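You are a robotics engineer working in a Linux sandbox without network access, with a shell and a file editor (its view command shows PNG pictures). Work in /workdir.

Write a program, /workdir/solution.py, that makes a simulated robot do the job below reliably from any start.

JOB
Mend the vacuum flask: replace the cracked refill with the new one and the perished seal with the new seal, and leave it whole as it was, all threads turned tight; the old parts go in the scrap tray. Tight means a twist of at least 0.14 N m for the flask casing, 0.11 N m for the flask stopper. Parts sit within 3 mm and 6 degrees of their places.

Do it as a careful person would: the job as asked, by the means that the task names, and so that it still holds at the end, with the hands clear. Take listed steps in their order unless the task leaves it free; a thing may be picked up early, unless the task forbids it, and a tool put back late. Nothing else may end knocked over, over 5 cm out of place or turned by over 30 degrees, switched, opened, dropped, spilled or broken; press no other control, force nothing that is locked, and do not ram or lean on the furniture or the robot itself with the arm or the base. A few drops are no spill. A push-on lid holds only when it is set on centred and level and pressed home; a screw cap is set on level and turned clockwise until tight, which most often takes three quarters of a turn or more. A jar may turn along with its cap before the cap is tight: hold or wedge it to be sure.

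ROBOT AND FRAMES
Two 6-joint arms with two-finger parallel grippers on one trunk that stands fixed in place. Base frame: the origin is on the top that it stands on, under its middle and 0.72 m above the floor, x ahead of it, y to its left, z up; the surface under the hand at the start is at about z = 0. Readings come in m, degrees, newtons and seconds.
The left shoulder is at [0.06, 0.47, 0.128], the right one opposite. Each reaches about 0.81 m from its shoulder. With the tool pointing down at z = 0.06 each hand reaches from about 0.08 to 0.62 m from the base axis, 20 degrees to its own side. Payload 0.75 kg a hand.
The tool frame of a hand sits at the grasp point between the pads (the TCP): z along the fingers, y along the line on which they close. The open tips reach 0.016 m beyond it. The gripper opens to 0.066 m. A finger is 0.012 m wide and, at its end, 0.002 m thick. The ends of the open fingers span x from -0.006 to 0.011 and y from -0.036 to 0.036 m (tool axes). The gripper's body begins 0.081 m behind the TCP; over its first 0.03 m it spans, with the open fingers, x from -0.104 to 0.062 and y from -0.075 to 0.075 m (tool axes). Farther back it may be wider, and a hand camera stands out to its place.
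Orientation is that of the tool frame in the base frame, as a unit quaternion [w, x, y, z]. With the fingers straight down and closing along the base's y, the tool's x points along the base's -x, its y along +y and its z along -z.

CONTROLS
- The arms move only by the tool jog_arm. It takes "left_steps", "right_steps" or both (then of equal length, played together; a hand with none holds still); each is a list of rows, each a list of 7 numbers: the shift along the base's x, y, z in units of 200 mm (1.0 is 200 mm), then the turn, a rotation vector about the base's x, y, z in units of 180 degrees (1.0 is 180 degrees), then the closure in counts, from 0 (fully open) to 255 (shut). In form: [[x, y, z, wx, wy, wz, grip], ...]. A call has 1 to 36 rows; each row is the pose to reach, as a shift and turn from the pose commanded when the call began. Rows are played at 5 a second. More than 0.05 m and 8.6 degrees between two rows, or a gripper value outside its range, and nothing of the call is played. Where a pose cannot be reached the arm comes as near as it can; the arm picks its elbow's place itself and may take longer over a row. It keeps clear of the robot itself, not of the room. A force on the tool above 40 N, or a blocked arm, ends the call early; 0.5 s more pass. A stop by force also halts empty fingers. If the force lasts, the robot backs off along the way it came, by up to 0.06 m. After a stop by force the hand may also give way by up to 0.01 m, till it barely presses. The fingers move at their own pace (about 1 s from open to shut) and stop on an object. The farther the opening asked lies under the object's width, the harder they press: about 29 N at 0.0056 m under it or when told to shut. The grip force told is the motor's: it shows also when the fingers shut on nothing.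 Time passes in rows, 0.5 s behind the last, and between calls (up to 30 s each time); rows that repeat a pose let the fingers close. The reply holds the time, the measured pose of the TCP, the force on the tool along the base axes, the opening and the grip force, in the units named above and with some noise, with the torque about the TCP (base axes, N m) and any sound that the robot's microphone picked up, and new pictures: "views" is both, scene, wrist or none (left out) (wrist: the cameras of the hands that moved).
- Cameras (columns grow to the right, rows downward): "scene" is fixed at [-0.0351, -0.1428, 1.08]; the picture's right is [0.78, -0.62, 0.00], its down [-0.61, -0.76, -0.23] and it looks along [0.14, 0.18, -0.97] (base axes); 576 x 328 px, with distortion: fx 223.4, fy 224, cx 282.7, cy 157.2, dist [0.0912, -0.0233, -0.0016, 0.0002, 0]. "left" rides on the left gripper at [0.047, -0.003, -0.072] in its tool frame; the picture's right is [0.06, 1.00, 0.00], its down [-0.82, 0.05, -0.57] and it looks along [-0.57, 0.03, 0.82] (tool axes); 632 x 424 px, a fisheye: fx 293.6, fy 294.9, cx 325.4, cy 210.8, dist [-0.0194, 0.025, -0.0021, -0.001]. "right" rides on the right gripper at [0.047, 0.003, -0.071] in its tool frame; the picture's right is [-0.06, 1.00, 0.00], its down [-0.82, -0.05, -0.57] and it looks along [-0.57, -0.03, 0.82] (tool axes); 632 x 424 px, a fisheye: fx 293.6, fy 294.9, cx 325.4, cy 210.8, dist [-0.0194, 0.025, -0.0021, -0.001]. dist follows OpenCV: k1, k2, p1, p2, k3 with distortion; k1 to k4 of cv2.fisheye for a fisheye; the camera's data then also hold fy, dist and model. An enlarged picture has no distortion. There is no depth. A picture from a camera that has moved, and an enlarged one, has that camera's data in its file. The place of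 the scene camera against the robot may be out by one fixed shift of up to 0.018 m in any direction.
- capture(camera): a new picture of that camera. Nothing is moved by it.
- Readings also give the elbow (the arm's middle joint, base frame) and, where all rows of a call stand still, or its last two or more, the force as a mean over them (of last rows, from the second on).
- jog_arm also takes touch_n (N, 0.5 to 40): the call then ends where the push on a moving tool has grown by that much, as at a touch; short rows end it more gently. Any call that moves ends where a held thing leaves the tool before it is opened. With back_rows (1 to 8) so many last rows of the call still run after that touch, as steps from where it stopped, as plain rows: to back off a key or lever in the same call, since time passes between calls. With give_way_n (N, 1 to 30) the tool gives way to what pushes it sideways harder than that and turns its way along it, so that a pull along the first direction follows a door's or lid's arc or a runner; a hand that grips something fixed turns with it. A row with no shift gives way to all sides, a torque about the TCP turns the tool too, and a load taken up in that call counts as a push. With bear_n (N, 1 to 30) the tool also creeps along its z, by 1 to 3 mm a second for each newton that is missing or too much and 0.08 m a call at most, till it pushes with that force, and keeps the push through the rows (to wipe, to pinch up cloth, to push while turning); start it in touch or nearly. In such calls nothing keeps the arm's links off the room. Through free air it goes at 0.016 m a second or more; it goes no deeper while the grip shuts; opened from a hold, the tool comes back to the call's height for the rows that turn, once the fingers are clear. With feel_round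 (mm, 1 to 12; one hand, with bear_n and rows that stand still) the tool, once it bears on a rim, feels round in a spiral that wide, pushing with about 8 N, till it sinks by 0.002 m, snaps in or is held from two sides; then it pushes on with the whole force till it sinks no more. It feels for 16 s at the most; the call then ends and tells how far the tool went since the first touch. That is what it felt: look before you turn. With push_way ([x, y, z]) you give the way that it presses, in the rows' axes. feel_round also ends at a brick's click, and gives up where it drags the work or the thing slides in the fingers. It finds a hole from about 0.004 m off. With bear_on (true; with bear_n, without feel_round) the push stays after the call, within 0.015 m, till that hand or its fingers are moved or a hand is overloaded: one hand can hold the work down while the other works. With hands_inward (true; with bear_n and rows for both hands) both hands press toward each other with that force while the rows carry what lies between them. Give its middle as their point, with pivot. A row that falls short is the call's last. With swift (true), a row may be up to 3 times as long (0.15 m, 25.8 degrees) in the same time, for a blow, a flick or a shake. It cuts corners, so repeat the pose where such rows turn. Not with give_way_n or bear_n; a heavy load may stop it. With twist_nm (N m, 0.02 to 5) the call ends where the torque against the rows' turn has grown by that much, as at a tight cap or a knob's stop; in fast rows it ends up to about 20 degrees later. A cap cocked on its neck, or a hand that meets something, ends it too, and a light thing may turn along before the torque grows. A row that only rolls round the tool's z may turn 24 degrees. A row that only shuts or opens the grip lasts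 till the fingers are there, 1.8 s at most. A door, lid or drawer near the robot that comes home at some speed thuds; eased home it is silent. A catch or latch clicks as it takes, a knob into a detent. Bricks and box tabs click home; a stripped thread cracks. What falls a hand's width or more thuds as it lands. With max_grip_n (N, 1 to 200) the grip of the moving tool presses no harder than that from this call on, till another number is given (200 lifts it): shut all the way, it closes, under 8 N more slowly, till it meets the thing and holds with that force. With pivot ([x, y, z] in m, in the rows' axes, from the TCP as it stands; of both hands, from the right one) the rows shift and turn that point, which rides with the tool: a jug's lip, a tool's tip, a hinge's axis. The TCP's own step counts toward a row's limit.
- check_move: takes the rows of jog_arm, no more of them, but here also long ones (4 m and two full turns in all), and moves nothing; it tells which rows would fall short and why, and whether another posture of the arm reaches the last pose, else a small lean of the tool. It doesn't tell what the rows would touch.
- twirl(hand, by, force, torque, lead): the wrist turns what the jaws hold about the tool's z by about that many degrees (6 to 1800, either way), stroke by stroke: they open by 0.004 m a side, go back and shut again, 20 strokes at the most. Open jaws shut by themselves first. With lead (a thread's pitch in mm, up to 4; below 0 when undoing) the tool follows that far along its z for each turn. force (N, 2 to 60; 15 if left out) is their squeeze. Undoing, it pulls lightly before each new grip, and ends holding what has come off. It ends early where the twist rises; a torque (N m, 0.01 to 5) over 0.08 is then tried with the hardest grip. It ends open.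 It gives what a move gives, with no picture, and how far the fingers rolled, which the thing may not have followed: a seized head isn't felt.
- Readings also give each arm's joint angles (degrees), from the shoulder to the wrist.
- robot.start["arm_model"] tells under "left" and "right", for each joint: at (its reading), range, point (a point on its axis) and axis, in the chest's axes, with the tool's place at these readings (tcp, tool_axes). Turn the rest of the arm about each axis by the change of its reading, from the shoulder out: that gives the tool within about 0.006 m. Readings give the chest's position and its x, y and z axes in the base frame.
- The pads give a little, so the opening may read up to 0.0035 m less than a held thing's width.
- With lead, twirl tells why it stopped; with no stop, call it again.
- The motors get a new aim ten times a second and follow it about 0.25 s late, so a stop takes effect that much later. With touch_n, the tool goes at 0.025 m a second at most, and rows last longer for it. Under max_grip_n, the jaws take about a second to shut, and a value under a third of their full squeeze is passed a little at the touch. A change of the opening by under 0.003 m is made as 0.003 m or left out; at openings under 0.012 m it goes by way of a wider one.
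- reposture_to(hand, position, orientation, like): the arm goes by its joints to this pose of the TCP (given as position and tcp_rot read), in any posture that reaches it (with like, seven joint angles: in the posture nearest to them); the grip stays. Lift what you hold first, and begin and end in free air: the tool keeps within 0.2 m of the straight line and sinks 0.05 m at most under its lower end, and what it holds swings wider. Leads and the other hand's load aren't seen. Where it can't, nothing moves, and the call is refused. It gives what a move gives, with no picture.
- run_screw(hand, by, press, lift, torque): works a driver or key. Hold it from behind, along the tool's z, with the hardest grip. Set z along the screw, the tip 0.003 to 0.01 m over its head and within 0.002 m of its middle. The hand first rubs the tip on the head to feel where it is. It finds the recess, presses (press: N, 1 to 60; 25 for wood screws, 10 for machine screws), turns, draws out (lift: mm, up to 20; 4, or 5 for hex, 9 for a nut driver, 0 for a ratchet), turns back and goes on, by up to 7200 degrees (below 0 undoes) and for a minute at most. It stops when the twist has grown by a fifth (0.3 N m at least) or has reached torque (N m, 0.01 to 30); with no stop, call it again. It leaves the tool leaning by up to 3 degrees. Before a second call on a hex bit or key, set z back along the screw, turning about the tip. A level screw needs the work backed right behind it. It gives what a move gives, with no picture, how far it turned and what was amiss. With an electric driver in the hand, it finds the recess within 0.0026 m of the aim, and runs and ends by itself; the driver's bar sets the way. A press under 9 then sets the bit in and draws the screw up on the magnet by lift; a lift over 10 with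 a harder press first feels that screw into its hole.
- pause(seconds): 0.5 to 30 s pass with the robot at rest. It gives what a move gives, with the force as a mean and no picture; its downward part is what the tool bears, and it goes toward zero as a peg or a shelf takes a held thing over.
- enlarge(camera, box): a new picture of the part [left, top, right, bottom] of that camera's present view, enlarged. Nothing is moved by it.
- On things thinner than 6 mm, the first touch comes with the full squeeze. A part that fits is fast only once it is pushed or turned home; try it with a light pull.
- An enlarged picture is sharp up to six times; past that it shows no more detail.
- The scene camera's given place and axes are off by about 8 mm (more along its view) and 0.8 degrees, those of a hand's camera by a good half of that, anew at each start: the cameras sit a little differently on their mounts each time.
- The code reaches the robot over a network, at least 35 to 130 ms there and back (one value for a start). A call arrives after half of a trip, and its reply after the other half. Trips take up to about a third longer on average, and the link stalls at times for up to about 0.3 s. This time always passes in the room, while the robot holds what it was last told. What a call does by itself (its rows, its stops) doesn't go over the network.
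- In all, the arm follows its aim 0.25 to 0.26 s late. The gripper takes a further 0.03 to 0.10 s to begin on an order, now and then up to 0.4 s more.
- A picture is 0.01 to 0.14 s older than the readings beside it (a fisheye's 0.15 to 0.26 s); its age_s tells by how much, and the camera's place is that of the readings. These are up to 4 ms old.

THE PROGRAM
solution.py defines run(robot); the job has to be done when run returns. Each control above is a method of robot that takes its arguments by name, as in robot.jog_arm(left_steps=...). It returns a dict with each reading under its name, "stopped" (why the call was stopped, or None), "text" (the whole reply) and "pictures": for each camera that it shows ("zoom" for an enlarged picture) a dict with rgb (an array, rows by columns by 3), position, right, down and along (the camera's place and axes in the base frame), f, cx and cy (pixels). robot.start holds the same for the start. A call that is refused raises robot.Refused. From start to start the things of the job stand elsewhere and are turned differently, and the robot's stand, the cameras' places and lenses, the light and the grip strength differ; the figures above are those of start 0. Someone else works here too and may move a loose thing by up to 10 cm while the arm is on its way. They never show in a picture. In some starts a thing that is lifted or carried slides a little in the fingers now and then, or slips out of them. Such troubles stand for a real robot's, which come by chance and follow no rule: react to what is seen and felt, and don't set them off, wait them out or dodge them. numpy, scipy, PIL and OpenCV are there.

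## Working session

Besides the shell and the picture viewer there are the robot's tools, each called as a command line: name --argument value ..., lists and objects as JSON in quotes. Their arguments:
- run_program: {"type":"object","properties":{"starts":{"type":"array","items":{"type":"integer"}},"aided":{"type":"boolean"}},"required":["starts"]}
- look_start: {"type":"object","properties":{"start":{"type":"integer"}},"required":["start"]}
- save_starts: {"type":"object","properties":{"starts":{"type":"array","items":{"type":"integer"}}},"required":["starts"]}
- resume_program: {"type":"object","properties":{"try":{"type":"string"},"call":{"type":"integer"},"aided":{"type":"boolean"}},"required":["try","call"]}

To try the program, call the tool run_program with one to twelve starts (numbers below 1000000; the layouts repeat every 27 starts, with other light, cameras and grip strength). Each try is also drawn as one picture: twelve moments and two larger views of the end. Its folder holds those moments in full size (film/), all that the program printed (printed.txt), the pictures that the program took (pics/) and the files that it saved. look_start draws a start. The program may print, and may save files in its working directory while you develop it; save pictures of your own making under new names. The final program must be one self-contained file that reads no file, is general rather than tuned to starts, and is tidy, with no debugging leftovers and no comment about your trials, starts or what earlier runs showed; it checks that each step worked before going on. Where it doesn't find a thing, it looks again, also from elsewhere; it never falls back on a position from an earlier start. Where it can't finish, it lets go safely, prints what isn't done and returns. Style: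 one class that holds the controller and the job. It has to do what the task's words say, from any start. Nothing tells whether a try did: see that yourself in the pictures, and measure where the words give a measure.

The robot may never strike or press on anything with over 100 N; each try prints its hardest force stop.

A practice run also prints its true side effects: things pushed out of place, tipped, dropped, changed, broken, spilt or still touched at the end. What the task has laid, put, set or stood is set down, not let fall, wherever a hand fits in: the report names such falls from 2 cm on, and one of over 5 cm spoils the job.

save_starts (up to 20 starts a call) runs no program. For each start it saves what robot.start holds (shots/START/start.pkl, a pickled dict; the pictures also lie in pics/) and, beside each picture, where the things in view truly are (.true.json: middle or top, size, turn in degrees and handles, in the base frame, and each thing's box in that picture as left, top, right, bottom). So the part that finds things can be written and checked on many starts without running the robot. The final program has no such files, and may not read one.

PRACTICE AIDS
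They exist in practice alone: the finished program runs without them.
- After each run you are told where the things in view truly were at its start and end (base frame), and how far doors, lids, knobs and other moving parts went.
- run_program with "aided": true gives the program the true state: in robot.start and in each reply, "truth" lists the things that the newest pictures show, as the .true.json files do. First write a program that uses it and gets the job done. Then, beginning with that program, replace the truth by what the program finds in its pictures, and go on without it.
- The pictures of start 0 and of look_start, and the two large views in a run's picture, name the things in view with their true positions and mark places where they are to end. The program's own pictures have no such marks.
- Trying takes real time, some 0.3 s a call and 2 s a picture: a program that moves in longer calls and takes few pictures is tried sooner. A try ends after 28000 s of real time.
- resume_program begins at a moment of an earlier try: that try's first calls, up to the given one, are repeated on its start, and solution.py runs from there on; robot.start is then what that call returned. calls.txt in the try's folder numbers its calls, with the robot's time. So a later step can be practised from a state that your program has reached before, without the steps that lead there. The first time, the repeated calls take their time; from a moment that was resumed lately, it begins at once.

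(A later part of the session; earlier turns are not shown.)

View /workdir/v/a.png

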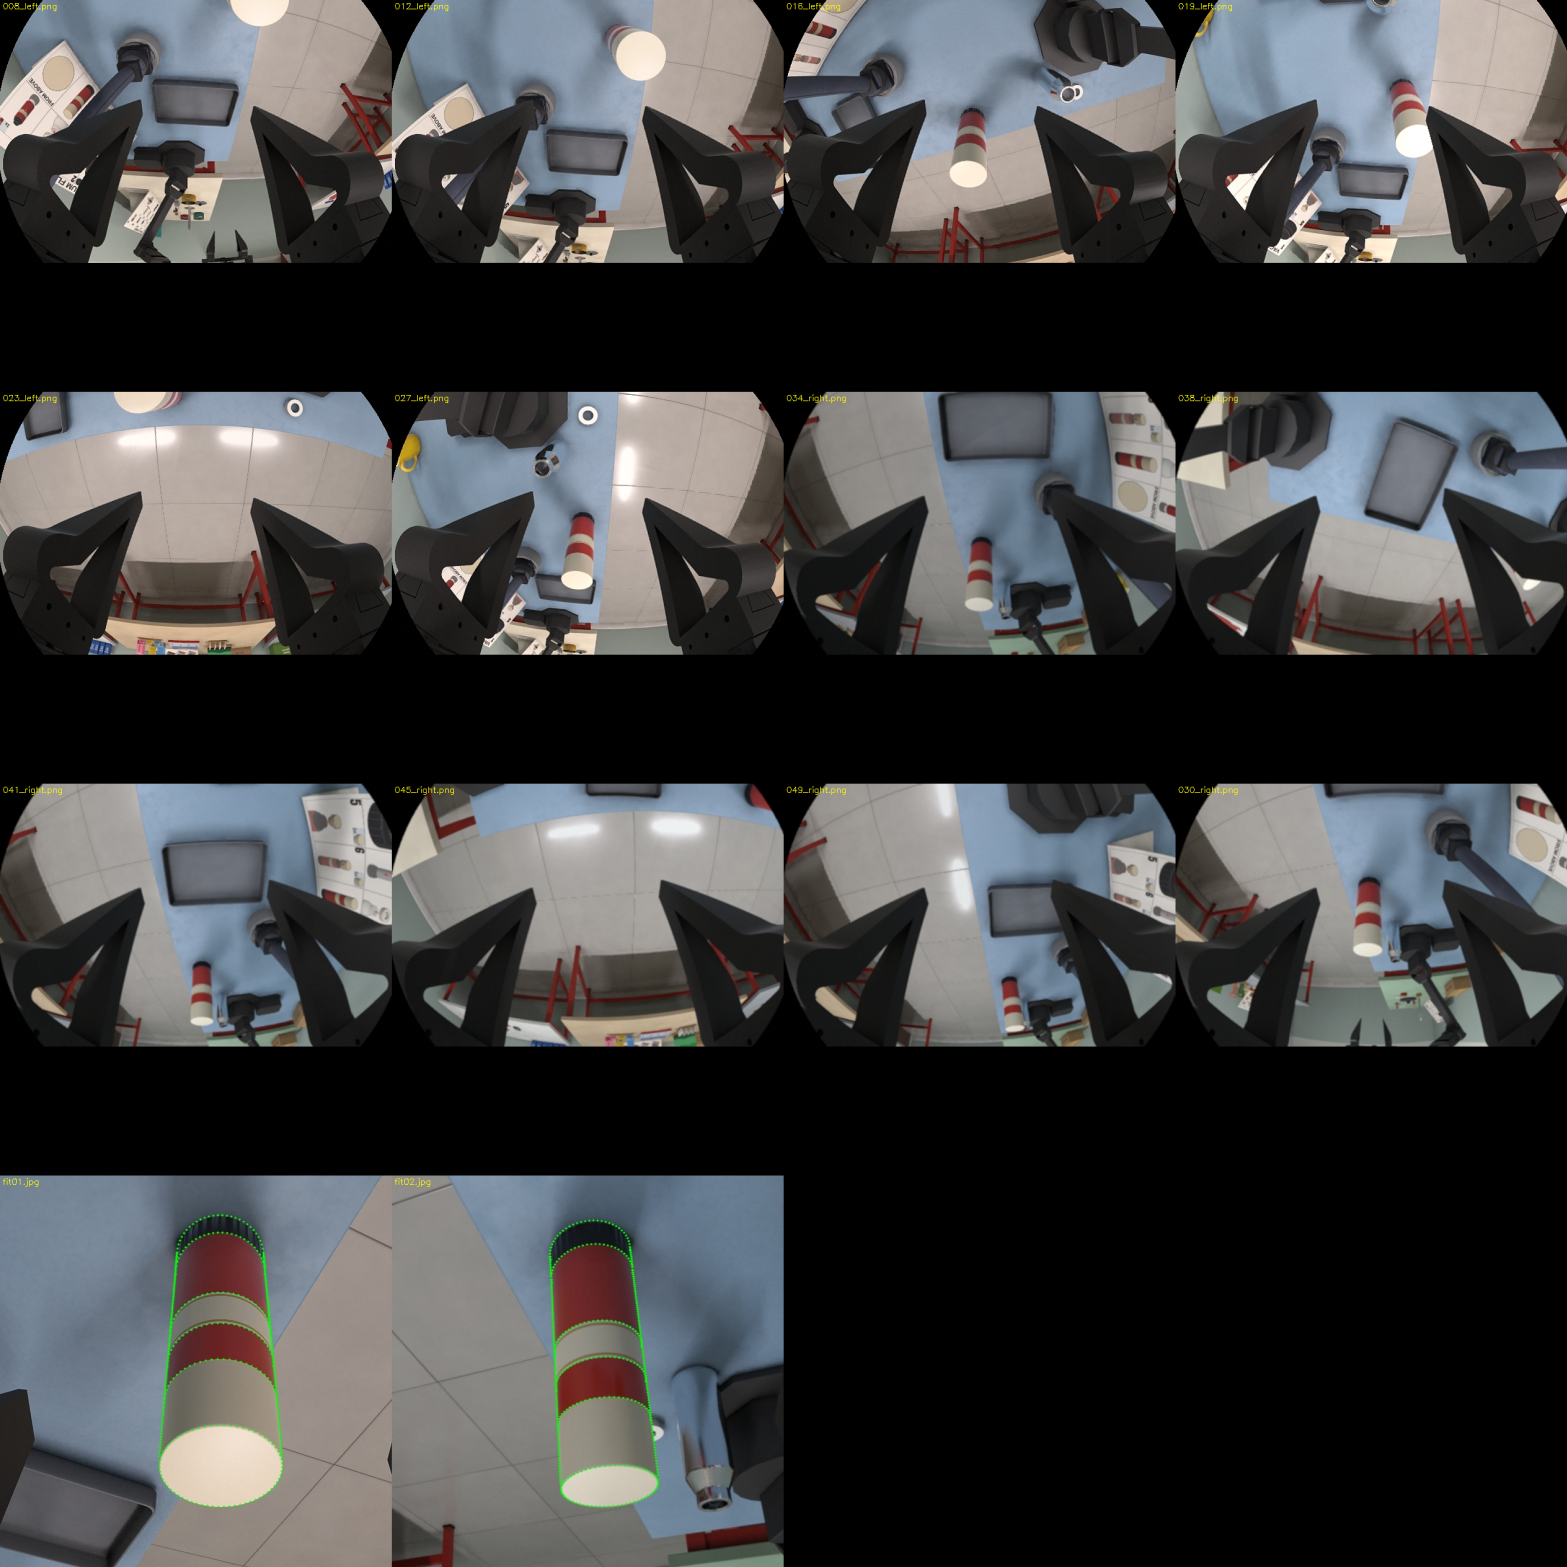

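run_program --starts '[27,55,83,113,144,174,202,230,259,289,319,348]' --aided true

```text
start 27: the program ran to its end; ended at 71 s after 48 calls; force stops 0; side effects: none; picture: runs/021_start27/film.png
truly, at the start (base frame, m): flask foot middle [0.109, -0.063, 0.018], turned -128.0 degrees; new refill middle [0.13, -0.18, 0.073], turned 154.0 degrees; new seal middle [-0.007, -0.247, 0.006], turned 104.0 degrees; flask casing middle [0.109, -0.063, 0.103], turned -128.0 degrees; flask cup middle [0.109, -0.063, 0.179], turned -128.0 degrees; scrap tray top [0.128, 0.215, 0.004], turned -118.0 degrees; leaflet middle [0.479, 0.143, 0.133], turned -79.0 degrees; scrap tray middle [0.128, 0.215, 0.015], turned -118.0 degrees; mug middle [0.55, -0.37, 0.048], turned 110.0 degrees
truly, at the end (base frame, m): flask foot middle [0.109, -0.063, 0.018], turned -128.0 degrees; new refill middle [0.13, -0.18, 0.073], turned 154.0 degrees; new seal middle [-0.007, -0.247, 0.006], turned 104.0 degrees; flask casing middle [0.109, -0.063, 0.103], turned -128.0 degrees; flask cup middle [0.109, -0.063, 0.179], turned -128.0 degrees; scrap tray top [0.128, 0.215, 0.004], turned -118.0 degrees; scrap tray middle [0.128, 0.215, 0.015], turned -118.0 degrees; leaflet middle [0.479, 0.143, 0.133], turned -79.0 degrees; mug middle [0.55, -0.37, 0.048], turned 110.0 degrees

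start 55: the program ran to its end; ended at 74 s after 48 calls; force stops 0; side effects: none; picture: runs/021_start55/film.png
truly, at the start (base frame, m): flask foot middle [0.257, -0.37, 0.018], turned -112.0 degrees; new refill middle [0.07, -0.238, 0.073], turned -73.0 degrees; new seal middle [-0.005, -0.322, 0.006], turned 68.0 degrees; flask casing middle [0.257, -0.37, 0.103], turned -112.0 degrees; flask cup middle [0.257, -0.37, 0.179], turned -112.0 degrees; scrap tray top [0.102, 0.197, 0.004], turned -97.0 degrees; leaflet middle [0.351, 0.18, 0.133], turned -86.0 degrees; mug middle [0.55, -0.37, 0.048], turned 110.0 degrees; carton of flask cups middle [0.54, -0.6, 0.045], turned -85.0 degrees
truly, at the end (base frame, m): flask foot middle [0.257, -0.37, 0.018], turned -112.0 degrees; new refill middle [0.07, -0.238, 0.073], turned -73.0 degrees; new seal middle [-0.005, -0.322, 0.006], turned 68.0 degrees; flask casing middle [0.257, -0.37, 0.103], turned -112.0 degrees; flask cup middle [0.257, -0.37, 0.179], turned -112.0 degrees; scrap tray top [0.102, 0.197, 0.004], turned -97.0 degrees; leaflet middle [0.351, 0.18, 0.133], turned -86.0 degrees; scrap tray middle [0.102, 0.197, 0.015], turned -97.0 degrees

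start 83: the program ran to its end; ended at 70 s after 48 calls; force stops 0; side effects: none; picture: runs/021_start83/film.png
truly, at the start (base frame, m): flask foot middle [0.086, 0.119, 0.018], turned 61.0 degrees; new refill middle [-0.003, 0.104, 0.073], turned 82.0 degrees; new seal middle [0.122, 0.237, 0.006], turned 69.0 degrees; flask casing middle [0.086, 0.119, 0.103], turned 61.0 degrees; flask cup middle [0.086, 0.119, 0.179], turned 61.0 degrees; scrap tray top [0.054, -0.236, 0.004], turned 77.0 degrees
truly, at the end (base frame, m): flask foot middle [0.086, 0.119, 0.018], turned 61.0 degrees; new refill middle [-0.003, 0.104, 0.073], turned 82.0 degrees; new seal middle [0.122, 0.237, 0.006], turned 69.0 degrees; flask casing middle [0.086, 0.119, 0.103], turned 61.0 degrees; flask cup middle [0.086, 0.119, 0.179], turned 61.0 degrees; scrap tray top [0.054, -0.236, 0.004], turned 77.0 degrees; scrap tray middle [0.054, -0.236, 0.015], turned 77.0 degrees

start 113: the program ran to its end; ended at 70 s after 48 calls; force stops 0; side effects: none; picture: runs/021_start113/film.png
truly, at the start (base frame, m): flask foot middle [0.074, -0.225, 0.018], turned -75.0 degrees; new refill middle [0.187, -0.148, 0.073], turned 171.0 degrees; new seal middle [0.048, -0.095, 0.006], turned 92.0 degrees; flask casing middle [0.074, -0.225, 0.103], turned -75.0 degrees; flask cup middle [0.074, -0.225, 0.179], turned -75.0 degrees; scrap tray top [0.072, 0.266, 0.004], turned -84.0 degrees; leaflet middle [0.331, 0.335, 0.133], turned -91.0 degrees; mug middle [0.55, -0.27, 0.048], turned 110.0 degrees; carton of flask cups middle [0.54, -0.5, 0.045], turned -85.0 degrees; scrap tray middle [0.072, 0.266, 0.015], turned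 -84.0 degrees
truly, at the end (base frame, m): flask foot middle [0.074, -0.225, 0.018], turned -75.0 degrees; new refill middle [0.187, -0.148, 0.073], turned 171.0 degrees; new seal middle [0.048, -0.095, 0.006], turned 92.0 degrees; flask casing middle [0.074, -0.225, 0.103], turned -75.0 degrees; flask cup middle [0.074, -0.225, 0.179], turned -75.0 degrees; scrap tray top [0.072, 0.266, 0.004], turned -84.0 degrees; leaflet middle [0.331, 0.335, 0.133], turned -91.0 degrees; scrap tray middle [0.072, 0.266, 0.015], turned -84.0 degrees; carton of flask cups middle [0.54, -0.5, 0.045], turned -85.0 degrees

start 144: the program ran to its end; ended at 69 s after 48 calls; force stops 0; side effects: none; picture: runs/021_start144/film.png
truly, at the start (base frame, m): flask foot middle [0.138, -0.079, 0.018], turned -59.0 degrees; new refill middle [0.025, -0.116, 0.073], turned 119.0 degrees; new seal middle [0.237, -0.302, 0.006], turned -56.0 degrees; flask casing middle [0.138, -0.079, 0.103], turned -59.0 degrees; flask cup middle [0.138, -0.079, 0.179], turned -59.0 degrees; scrap tray top [0.11, 0.174, 0.004], turned -100.0 degrees; mug middle [0.55, -0.37, 0.048], turned 110.0 degrees; leaflet middle [0.362, 0.062, 0.133], turned -93.0 degrees
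truly, at the end (base frame, m): flask foot middle [0.138, -0.079, 0.018], turned -59.0 degrees; new refill middle [0.025, -0.116, 0.073], turned 119.0 degrees; new seal middle [0.237, -0.302, 0.006], turned -56.0 degrees; flask casing middle [0.138, -0.079, 0.103], turned -59.0 degrees; flask cup middle [0.138, -0.079, 0.179], turned -59.0 degrees; scrap tray top [0.11, 0.174, 0.004], turned -100.0 degrees; scrap tray middle [0.11, 0.174, 0.015], turned -100.0 degrees; leaflet middle [0.362, 0.062, 0.133], turned -93.0 degrees; mug middle [0.55, -0.37, 0.048], turned 110.0 degrees

start 174: the program ran to its end; ended at 73 s after 48 calls; force stops 0; side effects: none; picture: runs/021_start174/film.png
truly, at the start (base frame, m): flask foot middle [0.184, 0.002, 0.018], turned -108.0 degrees; new refill middle [0.042, -0.175, 0.073], turned 62.0 degrees; new seal middle [0.091, 0.046, 0.006], turned -54.0 degrees; flask casing middle [0.184, 0.002, 0.103], turned -108.0 degrees; flask cup middle [0.184, 0.002, 0.179], turned -108.0 degrees; scrap tray top [0.095, 0.198, 0.004], turned -91.0 degrees; leaflet middle [0.375, 0.255, 0.133], turned -94.0 degrees; carton of flask cups middle [0.54, -0.5, 0.045], turned -85.0 degrees; scrap tray middle [0.095, 0.198, 0.015], turned -91.0 degrees; mug middle [0.55, -0.27, 0.048], turned 110.0 degrees
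truly, at the end (base frame, m): flask foot middle [0.184, 0.002, 0.018], turned -108.0 degrees; new refill middle [0.042, -0.175, 0.073], turned 62.0 degrees; new seal middle [0.091, 0.046, 0.006], turned -54.0 degrees; flask casing middle [0.184, 0.002, 0.103], turned -108.0 degrees; flask cup middle [0.184, 0.002, 0.179], turned -108.0 degrees; scrap tray top [0.095, 0.198, 0.004], turned -91.0 degrees; leaflet middle [0.375, 0.255, 0.133], turned -94.0 degrees; scrap tray middle [0.095, 0.198, 0.015], turned -91.0 degrees; carton of flask cups middle [0.54, -0.5, 0.045], turned -85.0 degrees

start 202: the program ran to its end; ended at 72 s after 48 calls; force stops 0; side effects: none; picture: runs/021_start202/film.png
truly, at the start (base frame, m): flask foot middle [0.0, -0.149, 0.018], turned -116.0 degrees; new refill middle [-0.084, -0.269, 0.073], turned 163.0 degrees; new seal middle [0.026, -0.296, 0.006], turned 175.0 degrees; flask casing middle [0.0, -0.149, 0.103], turned -116.0 degrees; flask cup middle [0.0, -0.149, 0.179], turned -116.0 degrees; scrap tray top [0.02, 0.174, 0.004], turned -90.0 degrees; mug middle [0.45, -0.37, 0.048], turned 110.0 degrees; carton of flask cups middle [0.44, -0.6, 0.045], turned -85.0 degrees; leaflet middle [0.315, 0.093, 0.133], turned -98.0 degrees
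truly, at the end (base frame, m): flask foot middle [0.0, -0.149, 0.018], turned -116.0 degrees; new refill middle [-0.084, -0.269, 0.073], turned 163.0 degrees; new seal middle [0.026, -0.296, 0.006], turned 175.0 degrees; flask casing middle [0.0, -0.149, 0.103], turned -116.0 degrees; flask cup middle [0.0, -0.149, 0.179], turned -116.0 degrees; scrap tray top [0.02, 0.174, 0.004], turned -90.0 degrees; mug middle [0.45, -0.37, 0.048], turned 110.0 degrees; leaflet middle [0.315, 0.093, 0.133], turned -98.0 degrees; carton of flask cups middle [0.44, -0.6, 0.045], turned -85.0 degrees

start 230: the program ran to its end; ended at 69 s after 48 calls; force stops 0; side effects: none; picture: runs/021_start230/film.png
truly, at the start (base frame, m): flask foot middle [0.117, -0.073, 0.018], turned 136.0 degrees; new refill middle [0.083, 0.262, 0.073], turned -173.0 degrees; new seal middle [0.157, 0.093, 0.006], turned -124.0 degrees; flask casing middle [0.117, -0.073, 0.103], turned 136.0 degrees; flask cup middle [0.117, -0.073, 0.179], turned 136.0 degrees; scrap tray top [-0.001, -0.239, 0.004], turned 102.0 degrees
truly, at the end (base frame, m): flask foot middle [0.117, -0.073, 0.018], turned 136.0 degrees; new refill middle [0.083, 0.262, 0.073], turned -173.0 degrees; new seal middle [0.157, 0.093, 0.006], turned -124.0 degrees; flask casing middle [0.117, -0.073, 0.103], turned 136.0 degrees; flask cup middle [0.117, -0.073, 0.179], turned 136.0 degrees; scrap tray top [-0.001, -0.239, 0.004], turned 102.0 degrees; scrap tray middle [-0.001, -0.239, 0.015], turned 102.0 degrees

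start 259: the program ran to its end; ended at 71 s after 48 calls; force stops 0; side effects: none; picture: runs/021_start259/film.png
truly, at the start (base frame, m): flask foot middle [0.167, 0.01, 0.018], turned -32.0 degrees; new refill middle [0.149, -0.287, 0.073], turned 69.0 degrees; new seal middle [0.011, -0.101, 0.006], turned 132.0 degrees; flask casing middle [0.167, 0.01, 0.103], turned -32.0 degrees; flask cup middle [0.167, 0.01, 0.179], turned -32.0 degrees; scrap tray top [0.14, 0.177, 0.004], turned -99.0 degrees; leaflet middle [0.396, 0.365, 0.133], turned -86.0 degrees; scrap tray middle [0.14, 0.177, 0.015], turned -99.0 degrees; carton of flask cups middle [0.54, -0.5, 0.045], turned -85.0 degrees; mug middle [0.55, -0.27, 0.048], turned 110.0 degrees
truly, at the end (base frame, m): flask foot middle [0.167, 0.01, 0.018], turned -32.0 degrees; new refill middle [0.149, -0.287, 0.073], turned 69.0 degrees; new seal middle [0.011, -0.101, 0.006], turned 132.0 degrees; flask casing middle [0.167, 0.01, 0.103], turned -32.0 degrees; flask cup middle [0.167, 0.01, 0.179], turned -32.0 degrees; scrap tray top [0.14, 0.177, 0.004], turned -99.0 degrees; leaflet middle [0.396, 0.365, 0.133], turned -86.0 degrees; scrap tray middle [0.14, 0.177, 0.015], turned -99.0 degrees; carton of flask cups middle [0.54, -0.5, 0.045], turned -85.0 degrees

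start 289: the program ran to its end; ended at 69 s after 48 calls; force stops 0; side effects: none; picture: runs/021_start289/film.png
truly, at the start (base frame, m): flask foot middle [0.118, -0.031, 0.018], turned -107.0 degrees; new refill middle [0.212, -0.064, 0.073], turned 64.0 degrees; new seal middle [0.059, -0.116, 0.006], turned -112.0 degrees; flask casing middle [0.118, -0.031, 0.103], turned -107.0 degrees; flask cup middle [0.118, -0.031, 0.179], turned -107.0 degrees; scrap tray top [0.076, 0.212, 0.004], turned -87.0 degrees; leaflet middle [0.435, 0.118, 0.133], turned -80.0 degrees; carton of flask cups middle [0.54, -0.5, 0.045], turned -85.0 degrees; scrap tray middle [0.076, 0.212, 0.015], turned -87.0 degrees; mug middle [0.55, -0.27, 0.048], turned 110.0 degrees
truly, at the end (base frame, m): flask foot middle [0.118, -0.031, 0.018], turned -107.0 degrees; new refill middle [0.212, -0.064, 0.073], turned 64.0 degrees; new seal middle [0.059, -0.116, 0.006], turned -112.0 degrees; flask casing middle [0.118, -0.031, 0.103], turned -107.0 degrees; flask cup middle [0.118, -0.031, 0.179], turned -107.0 degrees; scrap tray top [0.076, 0.212, 0.004], turned -87.0 degrees; scrap tray middle [0.076, 0.212, 0.015], turned -87.0 degrees; leaflet middle [0.435, 0.118, 0.133], turned -80.0 degrees

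start 319: the program ran to its end; ended at 70 s after 48 calls; force stops 0; side effects: none; picture: runs/021_start319/film.png
truly, at the start (base frame, m): flask foot middle [0.184, 0.281, 0.018], turned 117.0 degrees; new refill middle [0.153, 0.139, 0.073], turned 79.0 degrees; new seal middle [0.25, -0.018, 0.006], turned 161.0 degrees; flask casing middle [0.184, 0.281, 0.103], turned 117.0 degrees; flask cup middle [0.184, 0.281, 0.179], turned 117.0 degrees; scrap tray top [0.134, -0.206, 0.004], turned 54.0 degrees; scrap tray middle [0.134, -0.206, 0.015], turned 54.0 degrees
truly, at the end (base frame, m): flask foot middle [0.184, 0.281, 0.018], turned 117.0 degrees; new refill middle [0.153, 0.139, 0.073], turned 79.0 degrees; new seal middle [0.25, -0.018, 0.006], turned 161.0 degrees; flask casing middle [0.184, 0.281, 0.103], turned 117.0 degrees; flask cup middle [0.184, 0.281, 0.179], turned 117.0 degrees; scrap tray top [0.134, -0.206, 0.004], turned 54.0 degrees; scrap tray middle [0.134, -0.206, 0.015], turned 54.0 degrees

start 348: the program ran to its end; ended at 72 s after 48 calls; force stops 0; side effects: none; picture: runs/021_start348/film.png
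truly, at the start (base frame, m): flask foot middle [0.119, 0.019, 0.018], turned 73.0 degrees; new refill middle [0.2, 0.045, 0.073], turned 100.0 degrees; new seal middle [0.039, 0.2, 0.006], turned 68.0 degrees; flask casing middle [0.119, 0.019, 0.103], turned 73.0 degrees; flask cup middle [0.119, 0.019, 0.179], turned 73.0 degrees; scrap tray top [0.139, -0.221, 0.004], turned 127.0 degrees; scrap tray middle [0.139, -0.221, 0.015], turned 127.0 degrees
truly, at the end (base frame, m): flask foot middle [0.119, 0.019, 0.018], turned 73.0 degrees; new refill middle [0.2, 0.045, 0.073], turned 100.0 degrees; new seal middle [0.039, 0.2, 0.006], turned 68.0 degrees; flask casing middle [0.119, 0.019, 0.103], turned 73.0 degrees; flask cup middle [0.119, 0.019, 0.179], turned 73.0 degrees; scrap tray top [0.139, -0.221, 0.004], turned 127.0 degrees; scrap tray middle [0.139, -0.221, 0.015], turned 127.0 degrees
```

```bash
cd /workdir && ls && wc -l src/*.py dev/*.py && cat src/a_head.py src/b_parts.py src/c_geom.py
```

```text
dev
layouts.pkl
look.sh
mont.py
out.txt
pics
runs
shots
solution.py
src
start0
t1.py
t10.py
t2.py
t3.py
t4.py
t5.py
t6.py
t7.py
t8.py
t9.py
tools_sum.py
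v
   48 src/a_head.py
   17 src/b_parts.py
  262 src/c_geom.py
  273 src/e_ctrl.py
   75 dev/bot.py
   42 dev/dbg.py
   19 dev/e1.py
   10 dev/e10.py
   25 dev/e11.py
   10 dev/e12.py
   14 dev/e13.py
   17 dev/e14.py
   14 dev/e15.py
   25 dev/e2.py
   20 dev/e3.py
   13 dev/e4.py
   13 dev/e5.py
   30 dev/e6.py
   19 dev/e7.py
    9 dev/e8.py
   14 dev/e9.py
  123 dev/fit.py
   22 dev/kin.py
   98 dev/lib.py
    2 dev/s6.py
    2 dev/s6b.py
   21 dev/x1.py
 1237 total
"""Mends the vacuum flask with two arms.

The hand on the side of the spare parts (the worker) handles things from above;
the hand on the side of the scrap tray (the holder) steadies the foot and takes
the old parts away. Things are found in the pictures of the hand cameras, and
each close look also refines a model of where the hands truly are.
"""
from types import SimpleNamespace as Record

import cv2
import numpy as np
from scipy.optimize import least_squares
from scipy.spatial import ConvexHull
from scipy.spatial.transform import Rotation

UP = np.array([0.0, 0.0, 1.0])
OPEN, SHUT = 0, 255

# ---- The robot (metres; points of a hand are in its tool frame) ----

SHOULDER = {"left": np.array([0.06, 0.47, 0.128]), "right": np.array([0.06, -0.47, 0.128])}
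JOINT_SIGN = {"left": np.array([-1, 1, 1, -1, 1, -1]), "right": np.ones(6)}
JOINT_LOW = np.radians([-170, -100, 38, -165, -100, -168])
JOINT_HIGH = np.radians([170, 66, 168, 165, 122, 168])
UPPER_ARM, ELBOW_KINK = np.hypot(0.3, 0.05955), np.arctan2(0.05955, 0.3)
FOREARM, WRIST_TO_TCP = 0.3, 0.1997
WIDEST = 0.066
FINGERTIPS = np.array([0.0025, 0.0, 0.016])
PINCH = np.array([0.001, 0.0, 0.016])
CAMERA_AT = {"left": np.array([0.0472, -0.0028, -0.0715]), "right": np.array([0.0472, 0.0028, -0.0715])}
CAMERA_AXES = {
    "left": np.array([[0.06, 0.9982, 0.0], [-0.8174, 0.0492, -0.574], [-0.573, 0.0344, 0.8188]]).T,
    "right": np.array([[-0.06, 0.9982, 0.0], [-0.8174, -0.0492, -0.574], [-0.573, -0.0344, 0.8188]]).T,
}
# Corners of a finger from its tip; the first five lie on the outline that the camera sees.
FINGER = 1e-3 * np.array([
    [14.05, 23.15, -46.7], [5, 1.6, 0], [5, 0, 0], [-5, 0, 0], [-21.9, 4.8, -46.5],
    [-5, 1.6, 0], [33, 31, -58], [33, 6, -58], [-31, 31, -58], [-31, 5, -58], [33, 31, -85], [-31, 5, -85]])
# Balls (x, y, z, radius) that cover one finger, and the rest of the hand.
FINGER_BALLS = 1e-3 * np.array([
    [2.5, 2, 10, 6], [3, 6, -4, 11], [4, 11, -24, 18], [-12, 17, -45, 18], [20, 17, -45, 18], [0, 17, -68, 22]])
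HAND_BALLS = 1e-3 * np.array([
    [0, -55, -88, 26], [0, -20, -88, 26], [0, 20, -88, 26], [0, 55, -88, 26], [53, 0, -85, 17],
    [-80, 0, -120, 36], [-45, 0, -120, 25], [0, 0, -120, 38], [0, 0, -160, 38], [0, 0, -200, 42]])
POST_FOOT, POST_WAY, POST_RADIUS = np.array([0.0, 0.0, 0.06]), np.array([-0.287, 0.0, 0.958]), 0.024
# Usual size of an arm's errors: six joint offsets, a shift of its base, a turn of its camera.
ERROR_SIZE = np.r_[np.radians([1.5, 0.8, 0.8, 3, 3, 2]), [0.004] * 3, np.radians([0.5] * 3)]

# ---- The parts: rims (radius, height), flanks (radius, from, to) and outer profile (radius, height) ----

FLASK = Record(rims=[(0.0312, 0.0005), (0.031, 0.024), (0.031, 0.094), (0.031, 0.124), (0.031, 0.155), (0.0307, 0.2027)],
               flanks=[(0.0312, 0.001, 0.023), (0.031, 0.025, 0.2)], profile=[(0.031, 0.0), (0.031, 0.203)])
REFILL = Record(rims=[(0.0235, 0.001), (0.0235, 0.118), (0.0155, 0.145), (0.0125, 0.145)],
                flanks=[(0.0235, 0.002, 0.117)], profile=[(0.0235, 0.0), (0.0235, 0.118), (0.0155, 0.132), (0.0155, 0.145)])
SEAL = Record(rims=[(0.0205, 0.0), (0.0205, 0.012), (0.0115, 0.012)], flanks=[], profile=[(0.0205, 0.0), (0.0205, 0.012)])

TRAY_SIZE, TRAY_RIM, TRAY_FLOOR = np.array([0.23, 0.15]), 0.03, 0.004

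# ---- The room ----

MAP_CORNER, MAP_CELL, MAP_SHAPE = np.array([-0.4, -0.7]), 0.005, (200, 280)
CLUTTER_HEIGHT, SAFE_HEIGHT = 0.27, 0.32
STATIONS = [(0.14, 0.11, -90, 72), (0.14, 0.15, -90, 90), (0.05, 0.24, -20, 95), (0.14, 0.27, -90, 90),
            (0.28, 0.22, 0, 88), (0.22, 0.4, -90, 90)]


# ---- Geometry ----

def unit(vector):
    vector = np.asarray(vector, float)
    return vector / (np.linalg.norm(vector, axis=-1, keepdims=True) + 1e-12)


def turned(rotation_vector):
    return Rotation.from_rotvec(rotation_vector).as_matrix()


def turn_between(start, end):
    """The rotation vector, in base axes, that takes one attitude to the other."""
    return Rotation.from_matrix(end @ start.T).as_rotvec()


def about(axis, angle):
    """Rotation matrices about axis number 0, 1 or 2, for any array of angles."""
    angle = np.asarray(angle, float)
    i, j = (axis + 1) % 3, (axis + 2) % 3
    matrix = np.zeros(angle.shape + (3, 3))
    matrix[..., axis, axis] = 1
    matrix[..., i, i] = matrix[..., j, j] = np.cos(angle)
    matrix[..., j, i], matrix[..., i, j] = np.sin(angle), -np.sin(angle)
    return matrix


def attitude(bearing, dip=90):
    """The tool's axes with the fingers toward a bearing and so many degrees below the level."""
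    return about(2, np.radians(bearing)) @ about(1, np.radians(90 + np.asarray(dip, float)))


def toward(bearing):
    return about(2, np.radians(bearing))[..., 0]


def bearing_of(vector):
    return np.degrees(np.arctan2(vector[..., 1], vector[..., 0]))


def across(axis):
    """Two unit vectors at right angles to an axis and to each other."""
    first = unit(np.cross(axis, [1, 0, 0] if abs(axis[0]) < 0.9 else [0, 1, 0]))
    return first, np.cross(axis, first)


def grid(xs, ys, z=0.0):
    x, y = np.meshgrid(xs, ys, indexing="ij")
    return np.stack([x, y, np.full(x.shape, float(z))], -1)


def gap_to_prism(sideways, points, height):
    """The distance of points from an upright prism, given their distance from it in plan."""
    above = points[..., 2] - height
    return np.hypot(np.maximum(sideways, 0), np.maximum(above, 0)) + np.minimum(np.maximum(sideways, above), 0)


def gap_to_cylinder(points, middle, radius, height):
    return gap_to_prism(np.linalg.norm(points[..., :2] - middle[:2], axis=-1) - radius, points, height)


def forward(side, joints):
    """The TCP, the tool's axes, the elbow and the wrist at these joint angles."""
    q = np.moveaxis(joints * JOINT_SIGN[side], -1, 0)
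    swing = about(2, q[0])
    elbow = SHOULDER[side] + (swing @ about(1, q[1] + ELBOW_KINK))[..., 2] * UPPER_ARM
    forearm = swing @ about(1, q[1] + q[2])
    wrist = elbow + forearm[..., 2] * FOREARM
    axes = forearm @ about(2, q[3]) @ about(1, q[4]) @ about(2, q[5])
    return wrist + axes[..., 2] * WRIST_TO_TCP, axes, elbow, wrist


def inverse(side, tcp, axes, forearm_roll=0.0):
    """Joint angles for a pose, with the forearm's roll nearest to the given one; NaN out of reach."""
    wrist = tcp - axes[..., 2] * WRIST_TO_TCP - SHOULDER[side]
    swing = np.arctan2(wrist[..., 1], wrist[..., 0])
    cosine = ((wrist ** 2).sum(-1) - UPPER_ARM ** 2 - FOREARM ** 2) / (2 * UPPER_ARM * FOREARM)
    bend = np.arccos(np.where(np.abs(cosine) <= 1, cosine, np.nan))
    lean = (np.arctan2(np.hypot(wrist[..., 0], wrist[..., 1]), wrist[..., 2])
            - np.arctan2(FOREARM * np.sin(bend), UPPER_ARM + FOREARM * np.cos(bend)))
    m = np.swapaxes(about(2, swing) @ about(1, lean + bend), -1, -2) @ axes
    roll = forearm_roll * JOINT_SIGN[side][3]
    s = np.where(m[..., 0, 2] * np.cos(roll) + m[..., 1, 2] * np.sin(roll) >= 0, 1, -1)
    return JOINT_SIGN[side] * np.stack([
        swing, lean - ELBOW_KINK, bend + ELBOW_KINK, np.arctan2(s * m[..., 1, 2], s * m[..., 0, 2]),
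        s * np.arccos(np.clip(m[..., 2, 2], -1, 1)), np.arctan2(s * m[..., 2, 1], -s * m[..., 2, 0])], -1)


# ---- Pictures ----

def make_view(picture):
    """A picture with its lens; the camera's place and axes are filled in by whoever knows them."""
    return Record(rgb=picture["rgb"], focal=np.array([picture["f"], picture.get("fy", picture["f"])]),
                  centre=np.array([picture["cx"], picture["cy"]]),
                  fisheye=picture["dist"] if picture.get("model") == "fisheye" else None,
                  eye=None, axes=None, fingers=[])


def project(view, points):
    local = (points - view.eye) @ view.axes
    if view.fisheye is None:
        return local[..., :2] / np.maximum(local[..., 2:], 1e-4) * view.focal + view.centre
    off_axis = np.linalg.norm(local[..., :2], axis=-1, keepdims=True) + 1e-12
    angle = np.arctan2(off_axis, local[..., 2:])
    bent = angle * np.polyval([*view.fisheye[3::-1], 1], np.minimum(angle, 1.5) ** 2)
    return local[..., :2] / off_axis * bent * view.focal + view.centre


def in_sight(view, points):
    """Which points lie in the picture and are not behind the hand's own fingers."""
    pixels, rays = project(view, points), points - view.eye
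    seen = ((pixels > 3) & (pixels < np.array(view.rgb.shape[1::-1]) - 4)).all(-1)
    seen &= unit(rays) @ view.axes[:, 2] > 0.5
    for faces in view.fingers:
        rate = rays @ faces[:, :3].T + 1e-12
        crossing = -(faces[:, :3] @ view.eye + faces[:, 3]) / rate
        seen &= np.where(rate < 0, crossing, 0).max(-1) > np.where(rate > 0, crossing, 1).min(-1).clip(max=1)
    return seen


def sample(image, pixels):
    pixels = pixels.astype(np.float32)
    return cv2.remap(image, pixels[..., 0], pixels[..., 1], cv2.INTER_LINEAR, borderMode=cv2.BORDER_REPLICATE)


def smoothed(rgb, blur):
    return cv2.GaussianBlur(np.sqrt(rgb.astype(np.float32) / 255), (0, 0), blur)


def edge_frames(view, points, tangents):
    """The pixels of points on edges, with the directions across and along the edges."""
    pixels = project(view, points)
    along = unit(project(view, points + 1e-4 * tangents) - pixels)
    return pixels, along[:, ::-1] * [-1, 1], along


def nearest_edges(image, pixels, normals, along, reach):
    """The way along each normal to the likeliest edge, and that edge's contrast."""
    steps = np.arange(-reach - 1, reach + 1.01, 0.5)
    line = pixels[:, None] + steps[:, None] * normals[:, None]
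    profile = sum(sample(image, line + k * along[:, None]) for k in range(-2, 3)) / 5
    slope, steps = np.linalg.norm(profile[:, 4:] - profile[:, :-4], axis=-1), steps[2:-2]
    before, here, after = slope[:, :-2], slope[:, 1:-1], slope[:, 2:]
    merit = np.minimum(here, 0.12 + 0.1 * here) * np.exp(-0.5 * (steps[1:-1] / (0.7 * reach)) ** 2)
    merit *= (here >= before) & (here > after)
    best = np.arange(len(pixels)), merit.argmax(1)
    shift = 0.5 * (before - after)[best] / np.minimum((before - 2 * here + after)[best], -1e-9)
    return steps[1:-1][best[1]] + 0.5 * np.clip(shift, -1, 1), np.where(merit[best] > 0, here[best], 0)


def outline(view, shape, base, axis, count=64):
    """Points and tangents of the rims and flanks of a round part, where the camera can see them."""
    u, v = across(axis)
    eye = view.eye - base
    facing = np.arctan2(eye @ v, eye @ u)
    angles = facing + (np.arange(count) + 0.5) * 2 * np.pi / count
    spokes = np.outer(np.cos(angles), u) + np.outer(np.sin(angles), v)
    points = [radius * spokes + z * axis for radius, z in shape.rims]
    tangents = [np.cross(axis, spokes)] * len(points)
    for radius, low, high in shape.flanks:
        heights = np.arange(low + 0.001, high, 0.002)
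        half = np.arccos(min(1.0, radius / np.hypot(eye @ u, eye @ v)))
        for angle in (facing - half, facing + half) if half > 0.3 else ():
            points.append(radius * (np.cos(angle) * u + np.sin(angle) * v) + np.outer(heights, axis))
            tangents.append(np.tile(axis, (len(heights), 1)))
    points, tangents = np.vstack(points), np.vstack(tangents)
    way = np.r_[np.arange(0.001, 0.02, 0.001), np.arange(0.02, 0.22, 0.002)]
    rays = points[:, None] + unit(eye - points)[:, None] * way[:, None]
    z = rays @ axis
    radii, heights = np.array(shape.profile).T
    inside = np.hypot(rays @ u, rays @ v) < np.interp(z, heights, radii) - 0.0005
    covered = (inside & (z > heights[0] + 0.0005) & (z < heights[-1] - 0.0005)).any(1)
    seen = ~covered & in_sight(view, points + base)
    return points[seen] + base, tangents[seen]


def match_roughly(view, shape, base, axis, spread, tilt):
    """Tries many poses round a guess and narrows down on the one whose outline lies on edges."""
    random, image = np.random.default_rng(0), smoothed(view.rgb, 1.5)
    points, tangents = outline(view, shape, base, axis, 40)
    if len(points) < 10:
        return base, axis
    normals = edge_frames(view, points, tangents)[1]
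    pivot, tilts = base + axis * shape.profile[-1][1], np.array(across(axis))
    scale = np.array([spread] * 3 + [np.radians(tilt)] * 2)
    pixel_spread = view.focal[0] * spread / np.linalg.norm(pivot - view.eye)
    best = np.zeros((1, 5))
    for width, share in ((12, 1.0), (7, 0.5), (4, 0.25), (2.5, 0.1)):
        step = normals * max(1.5, min(width, 0.6 * share * pixel_spread))
        tries = best[random.integers(len(best), size=900)] + random.normal(size=(900, 5)) * scale * share
        tries[:len(best)] = best
        pixels = project(view, points + tries[:, None, :3] + np.cross((tries[:, 3:] @ tilts)[:, None], points - pivot))
        contrast = np.linalg.norm(sample(image, pixels + step) - sample(image, pixels - step), axis=-1)
        merit = np.minimum(contrast, 0.2).mean(1) - 0.001 * ((tries / scale) ** 2).sum(1)
        best = tries[np.argsort(-merit)[:12]]
    axis = unit(axis + np.cross(best[0, 3:] @ tilts, axis))
    return pivot + best[0, :3] - axis * shape.profile[-1][1], axis


def match(view, shape, base, axis, spread, tilt):
    """Fits a round part to a picture, from a guess good to about spread (m) and tilt (degrees).

    Gives its base and axis, the share of its outline that lies on edges, and the
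    spread (a covariance) of its top and of a small turn about that.
    """
    base, axis = match_roughly(view, shape, base, axis, spread, tilt)
    image, height = smoothed(view.rgb, 0.8), shape.profile[-1][1]
    damping = np.diag(1 / np.array([spread] * 3 + [np.radians(tilt)] * 3) ** 2)
    for reach in (8, 6, 4, 3, 2, 2):
        points, tangents = outline(view, shape, base, axis)
        if len(points) < 20:
            return Record(base=base, axis=axis, share=0.0)
        pixels, normals, along = edge_frames(view, points, tangents)
        miss, contrast = nearest_edges(image, pixels, normals, along, reach)
        top, found = base + axis * height, contrast > 0.025
        slide = np.stack([((project(view, points + 1e-5 * e) - pixels) * normals).sum(1) for e in np.eye(3)], 1) / 1e-5
        effect, step = np.hstack([slide, np.cross(points - top, slide)]), np.zeros(6)
        for _ in range(6):
            weight = found / (1 + ((miss - effect @ step) / max(0.6, reach / 4)) ** 2)
            knowledge = effect.T @ (effect * weight[:, None]) / 4 + damping
            step = np.linalg.solve(knowledge, effect.T @ (miss * weight) / 4)
        axis = turned(step[3:]) @ axis
        base = top + step[:3] - axis * height
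    depth = 0.008 * (top - view.eye)
    spread = np.linalg.inv(knowledge - 0.99 * damping) + np.diag([0.0002] * 3 + [0.003] * 3) ** 2
    spread[:3, :3] += np.outer(depth, depth)
    share = float((found & (np.abs(miss - effect @ step) < 1.2)).mean())
    return Record(base=base, axis=axis, share=share, spread=spread)


def find_fingertips(view, opening):
    """The point between the fingertips as a view in tool axes shows it, and how well the fingers fit."""
    points, tangents = [], []
    for side in (-1, 1):
        corners = (FINGER + [0, opening / 2, 0]) * [1, side, 1]
        for start, end, shares in ((1, 0, np.linspace(0.03, 0.5, 12)), (2, 3, np.linspace(0.12, 0.88, 8)),
                                   (3, 4, np.linspace(0.03, 0.7, 14))):
            edge = corners[end] - corners[start]
            points.append(corners[start] + np.outer(shares, edge))
            tangents.append(np.tile(unit(edge) * side * (-1 if start == 1 else 1), (len(shares), 1)))
    points, tangents = np.vstack(points), np.vstack(tangents)
    image, zoom = smoothed(view.rgb, 0.8), view.focal[0] / 293
    tries = FINGERTIPS + 1e-3 * (np.indices((21, 21, 21)).reshape(3, -1).T - 10)
    step = 2 * zoom * edge_frames(view, points + FINGERTIPS, tangents)[1]
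    pixels, grey = project(view, points + tries[:, None]), image.mean(-1)
    merit = np.clip(sample(grey, pixels + step) - sample(grey, pixels - step), -0.1, 0.15).mean(1)

    def placed(x, corners=points):
        return (corners + 1e-3 * x[:3] - view.eye) @ turned([0.01 * x[3], 0, 0.01 * x[4]]) + view.eye

    def misses(x):
        return np.r_[((project(view, placed(x)) - edges) * normals).sum(1)[contrast > 0.04], 0.5 * x[3:]]

    x = np.r_[1e3 * tries[merit.argmax()], 0, 0]
    for reach in (4, 2.5, 2):
        pixels, normals, along = edge_frames(view, placed(x), tangents)
        miss, contrast = nearest_edges(image, pixels, normals, along, reach * zoom)
        edges = pixels + miss[:, None] * normals
        x = least_squares(misses, x, loss="cauchy", f_scale=0.5).x
    return placed(x, np.zeros(3)), (np.abs(misses(x)[:-2]) < 0.7).sum() / len(points)
```

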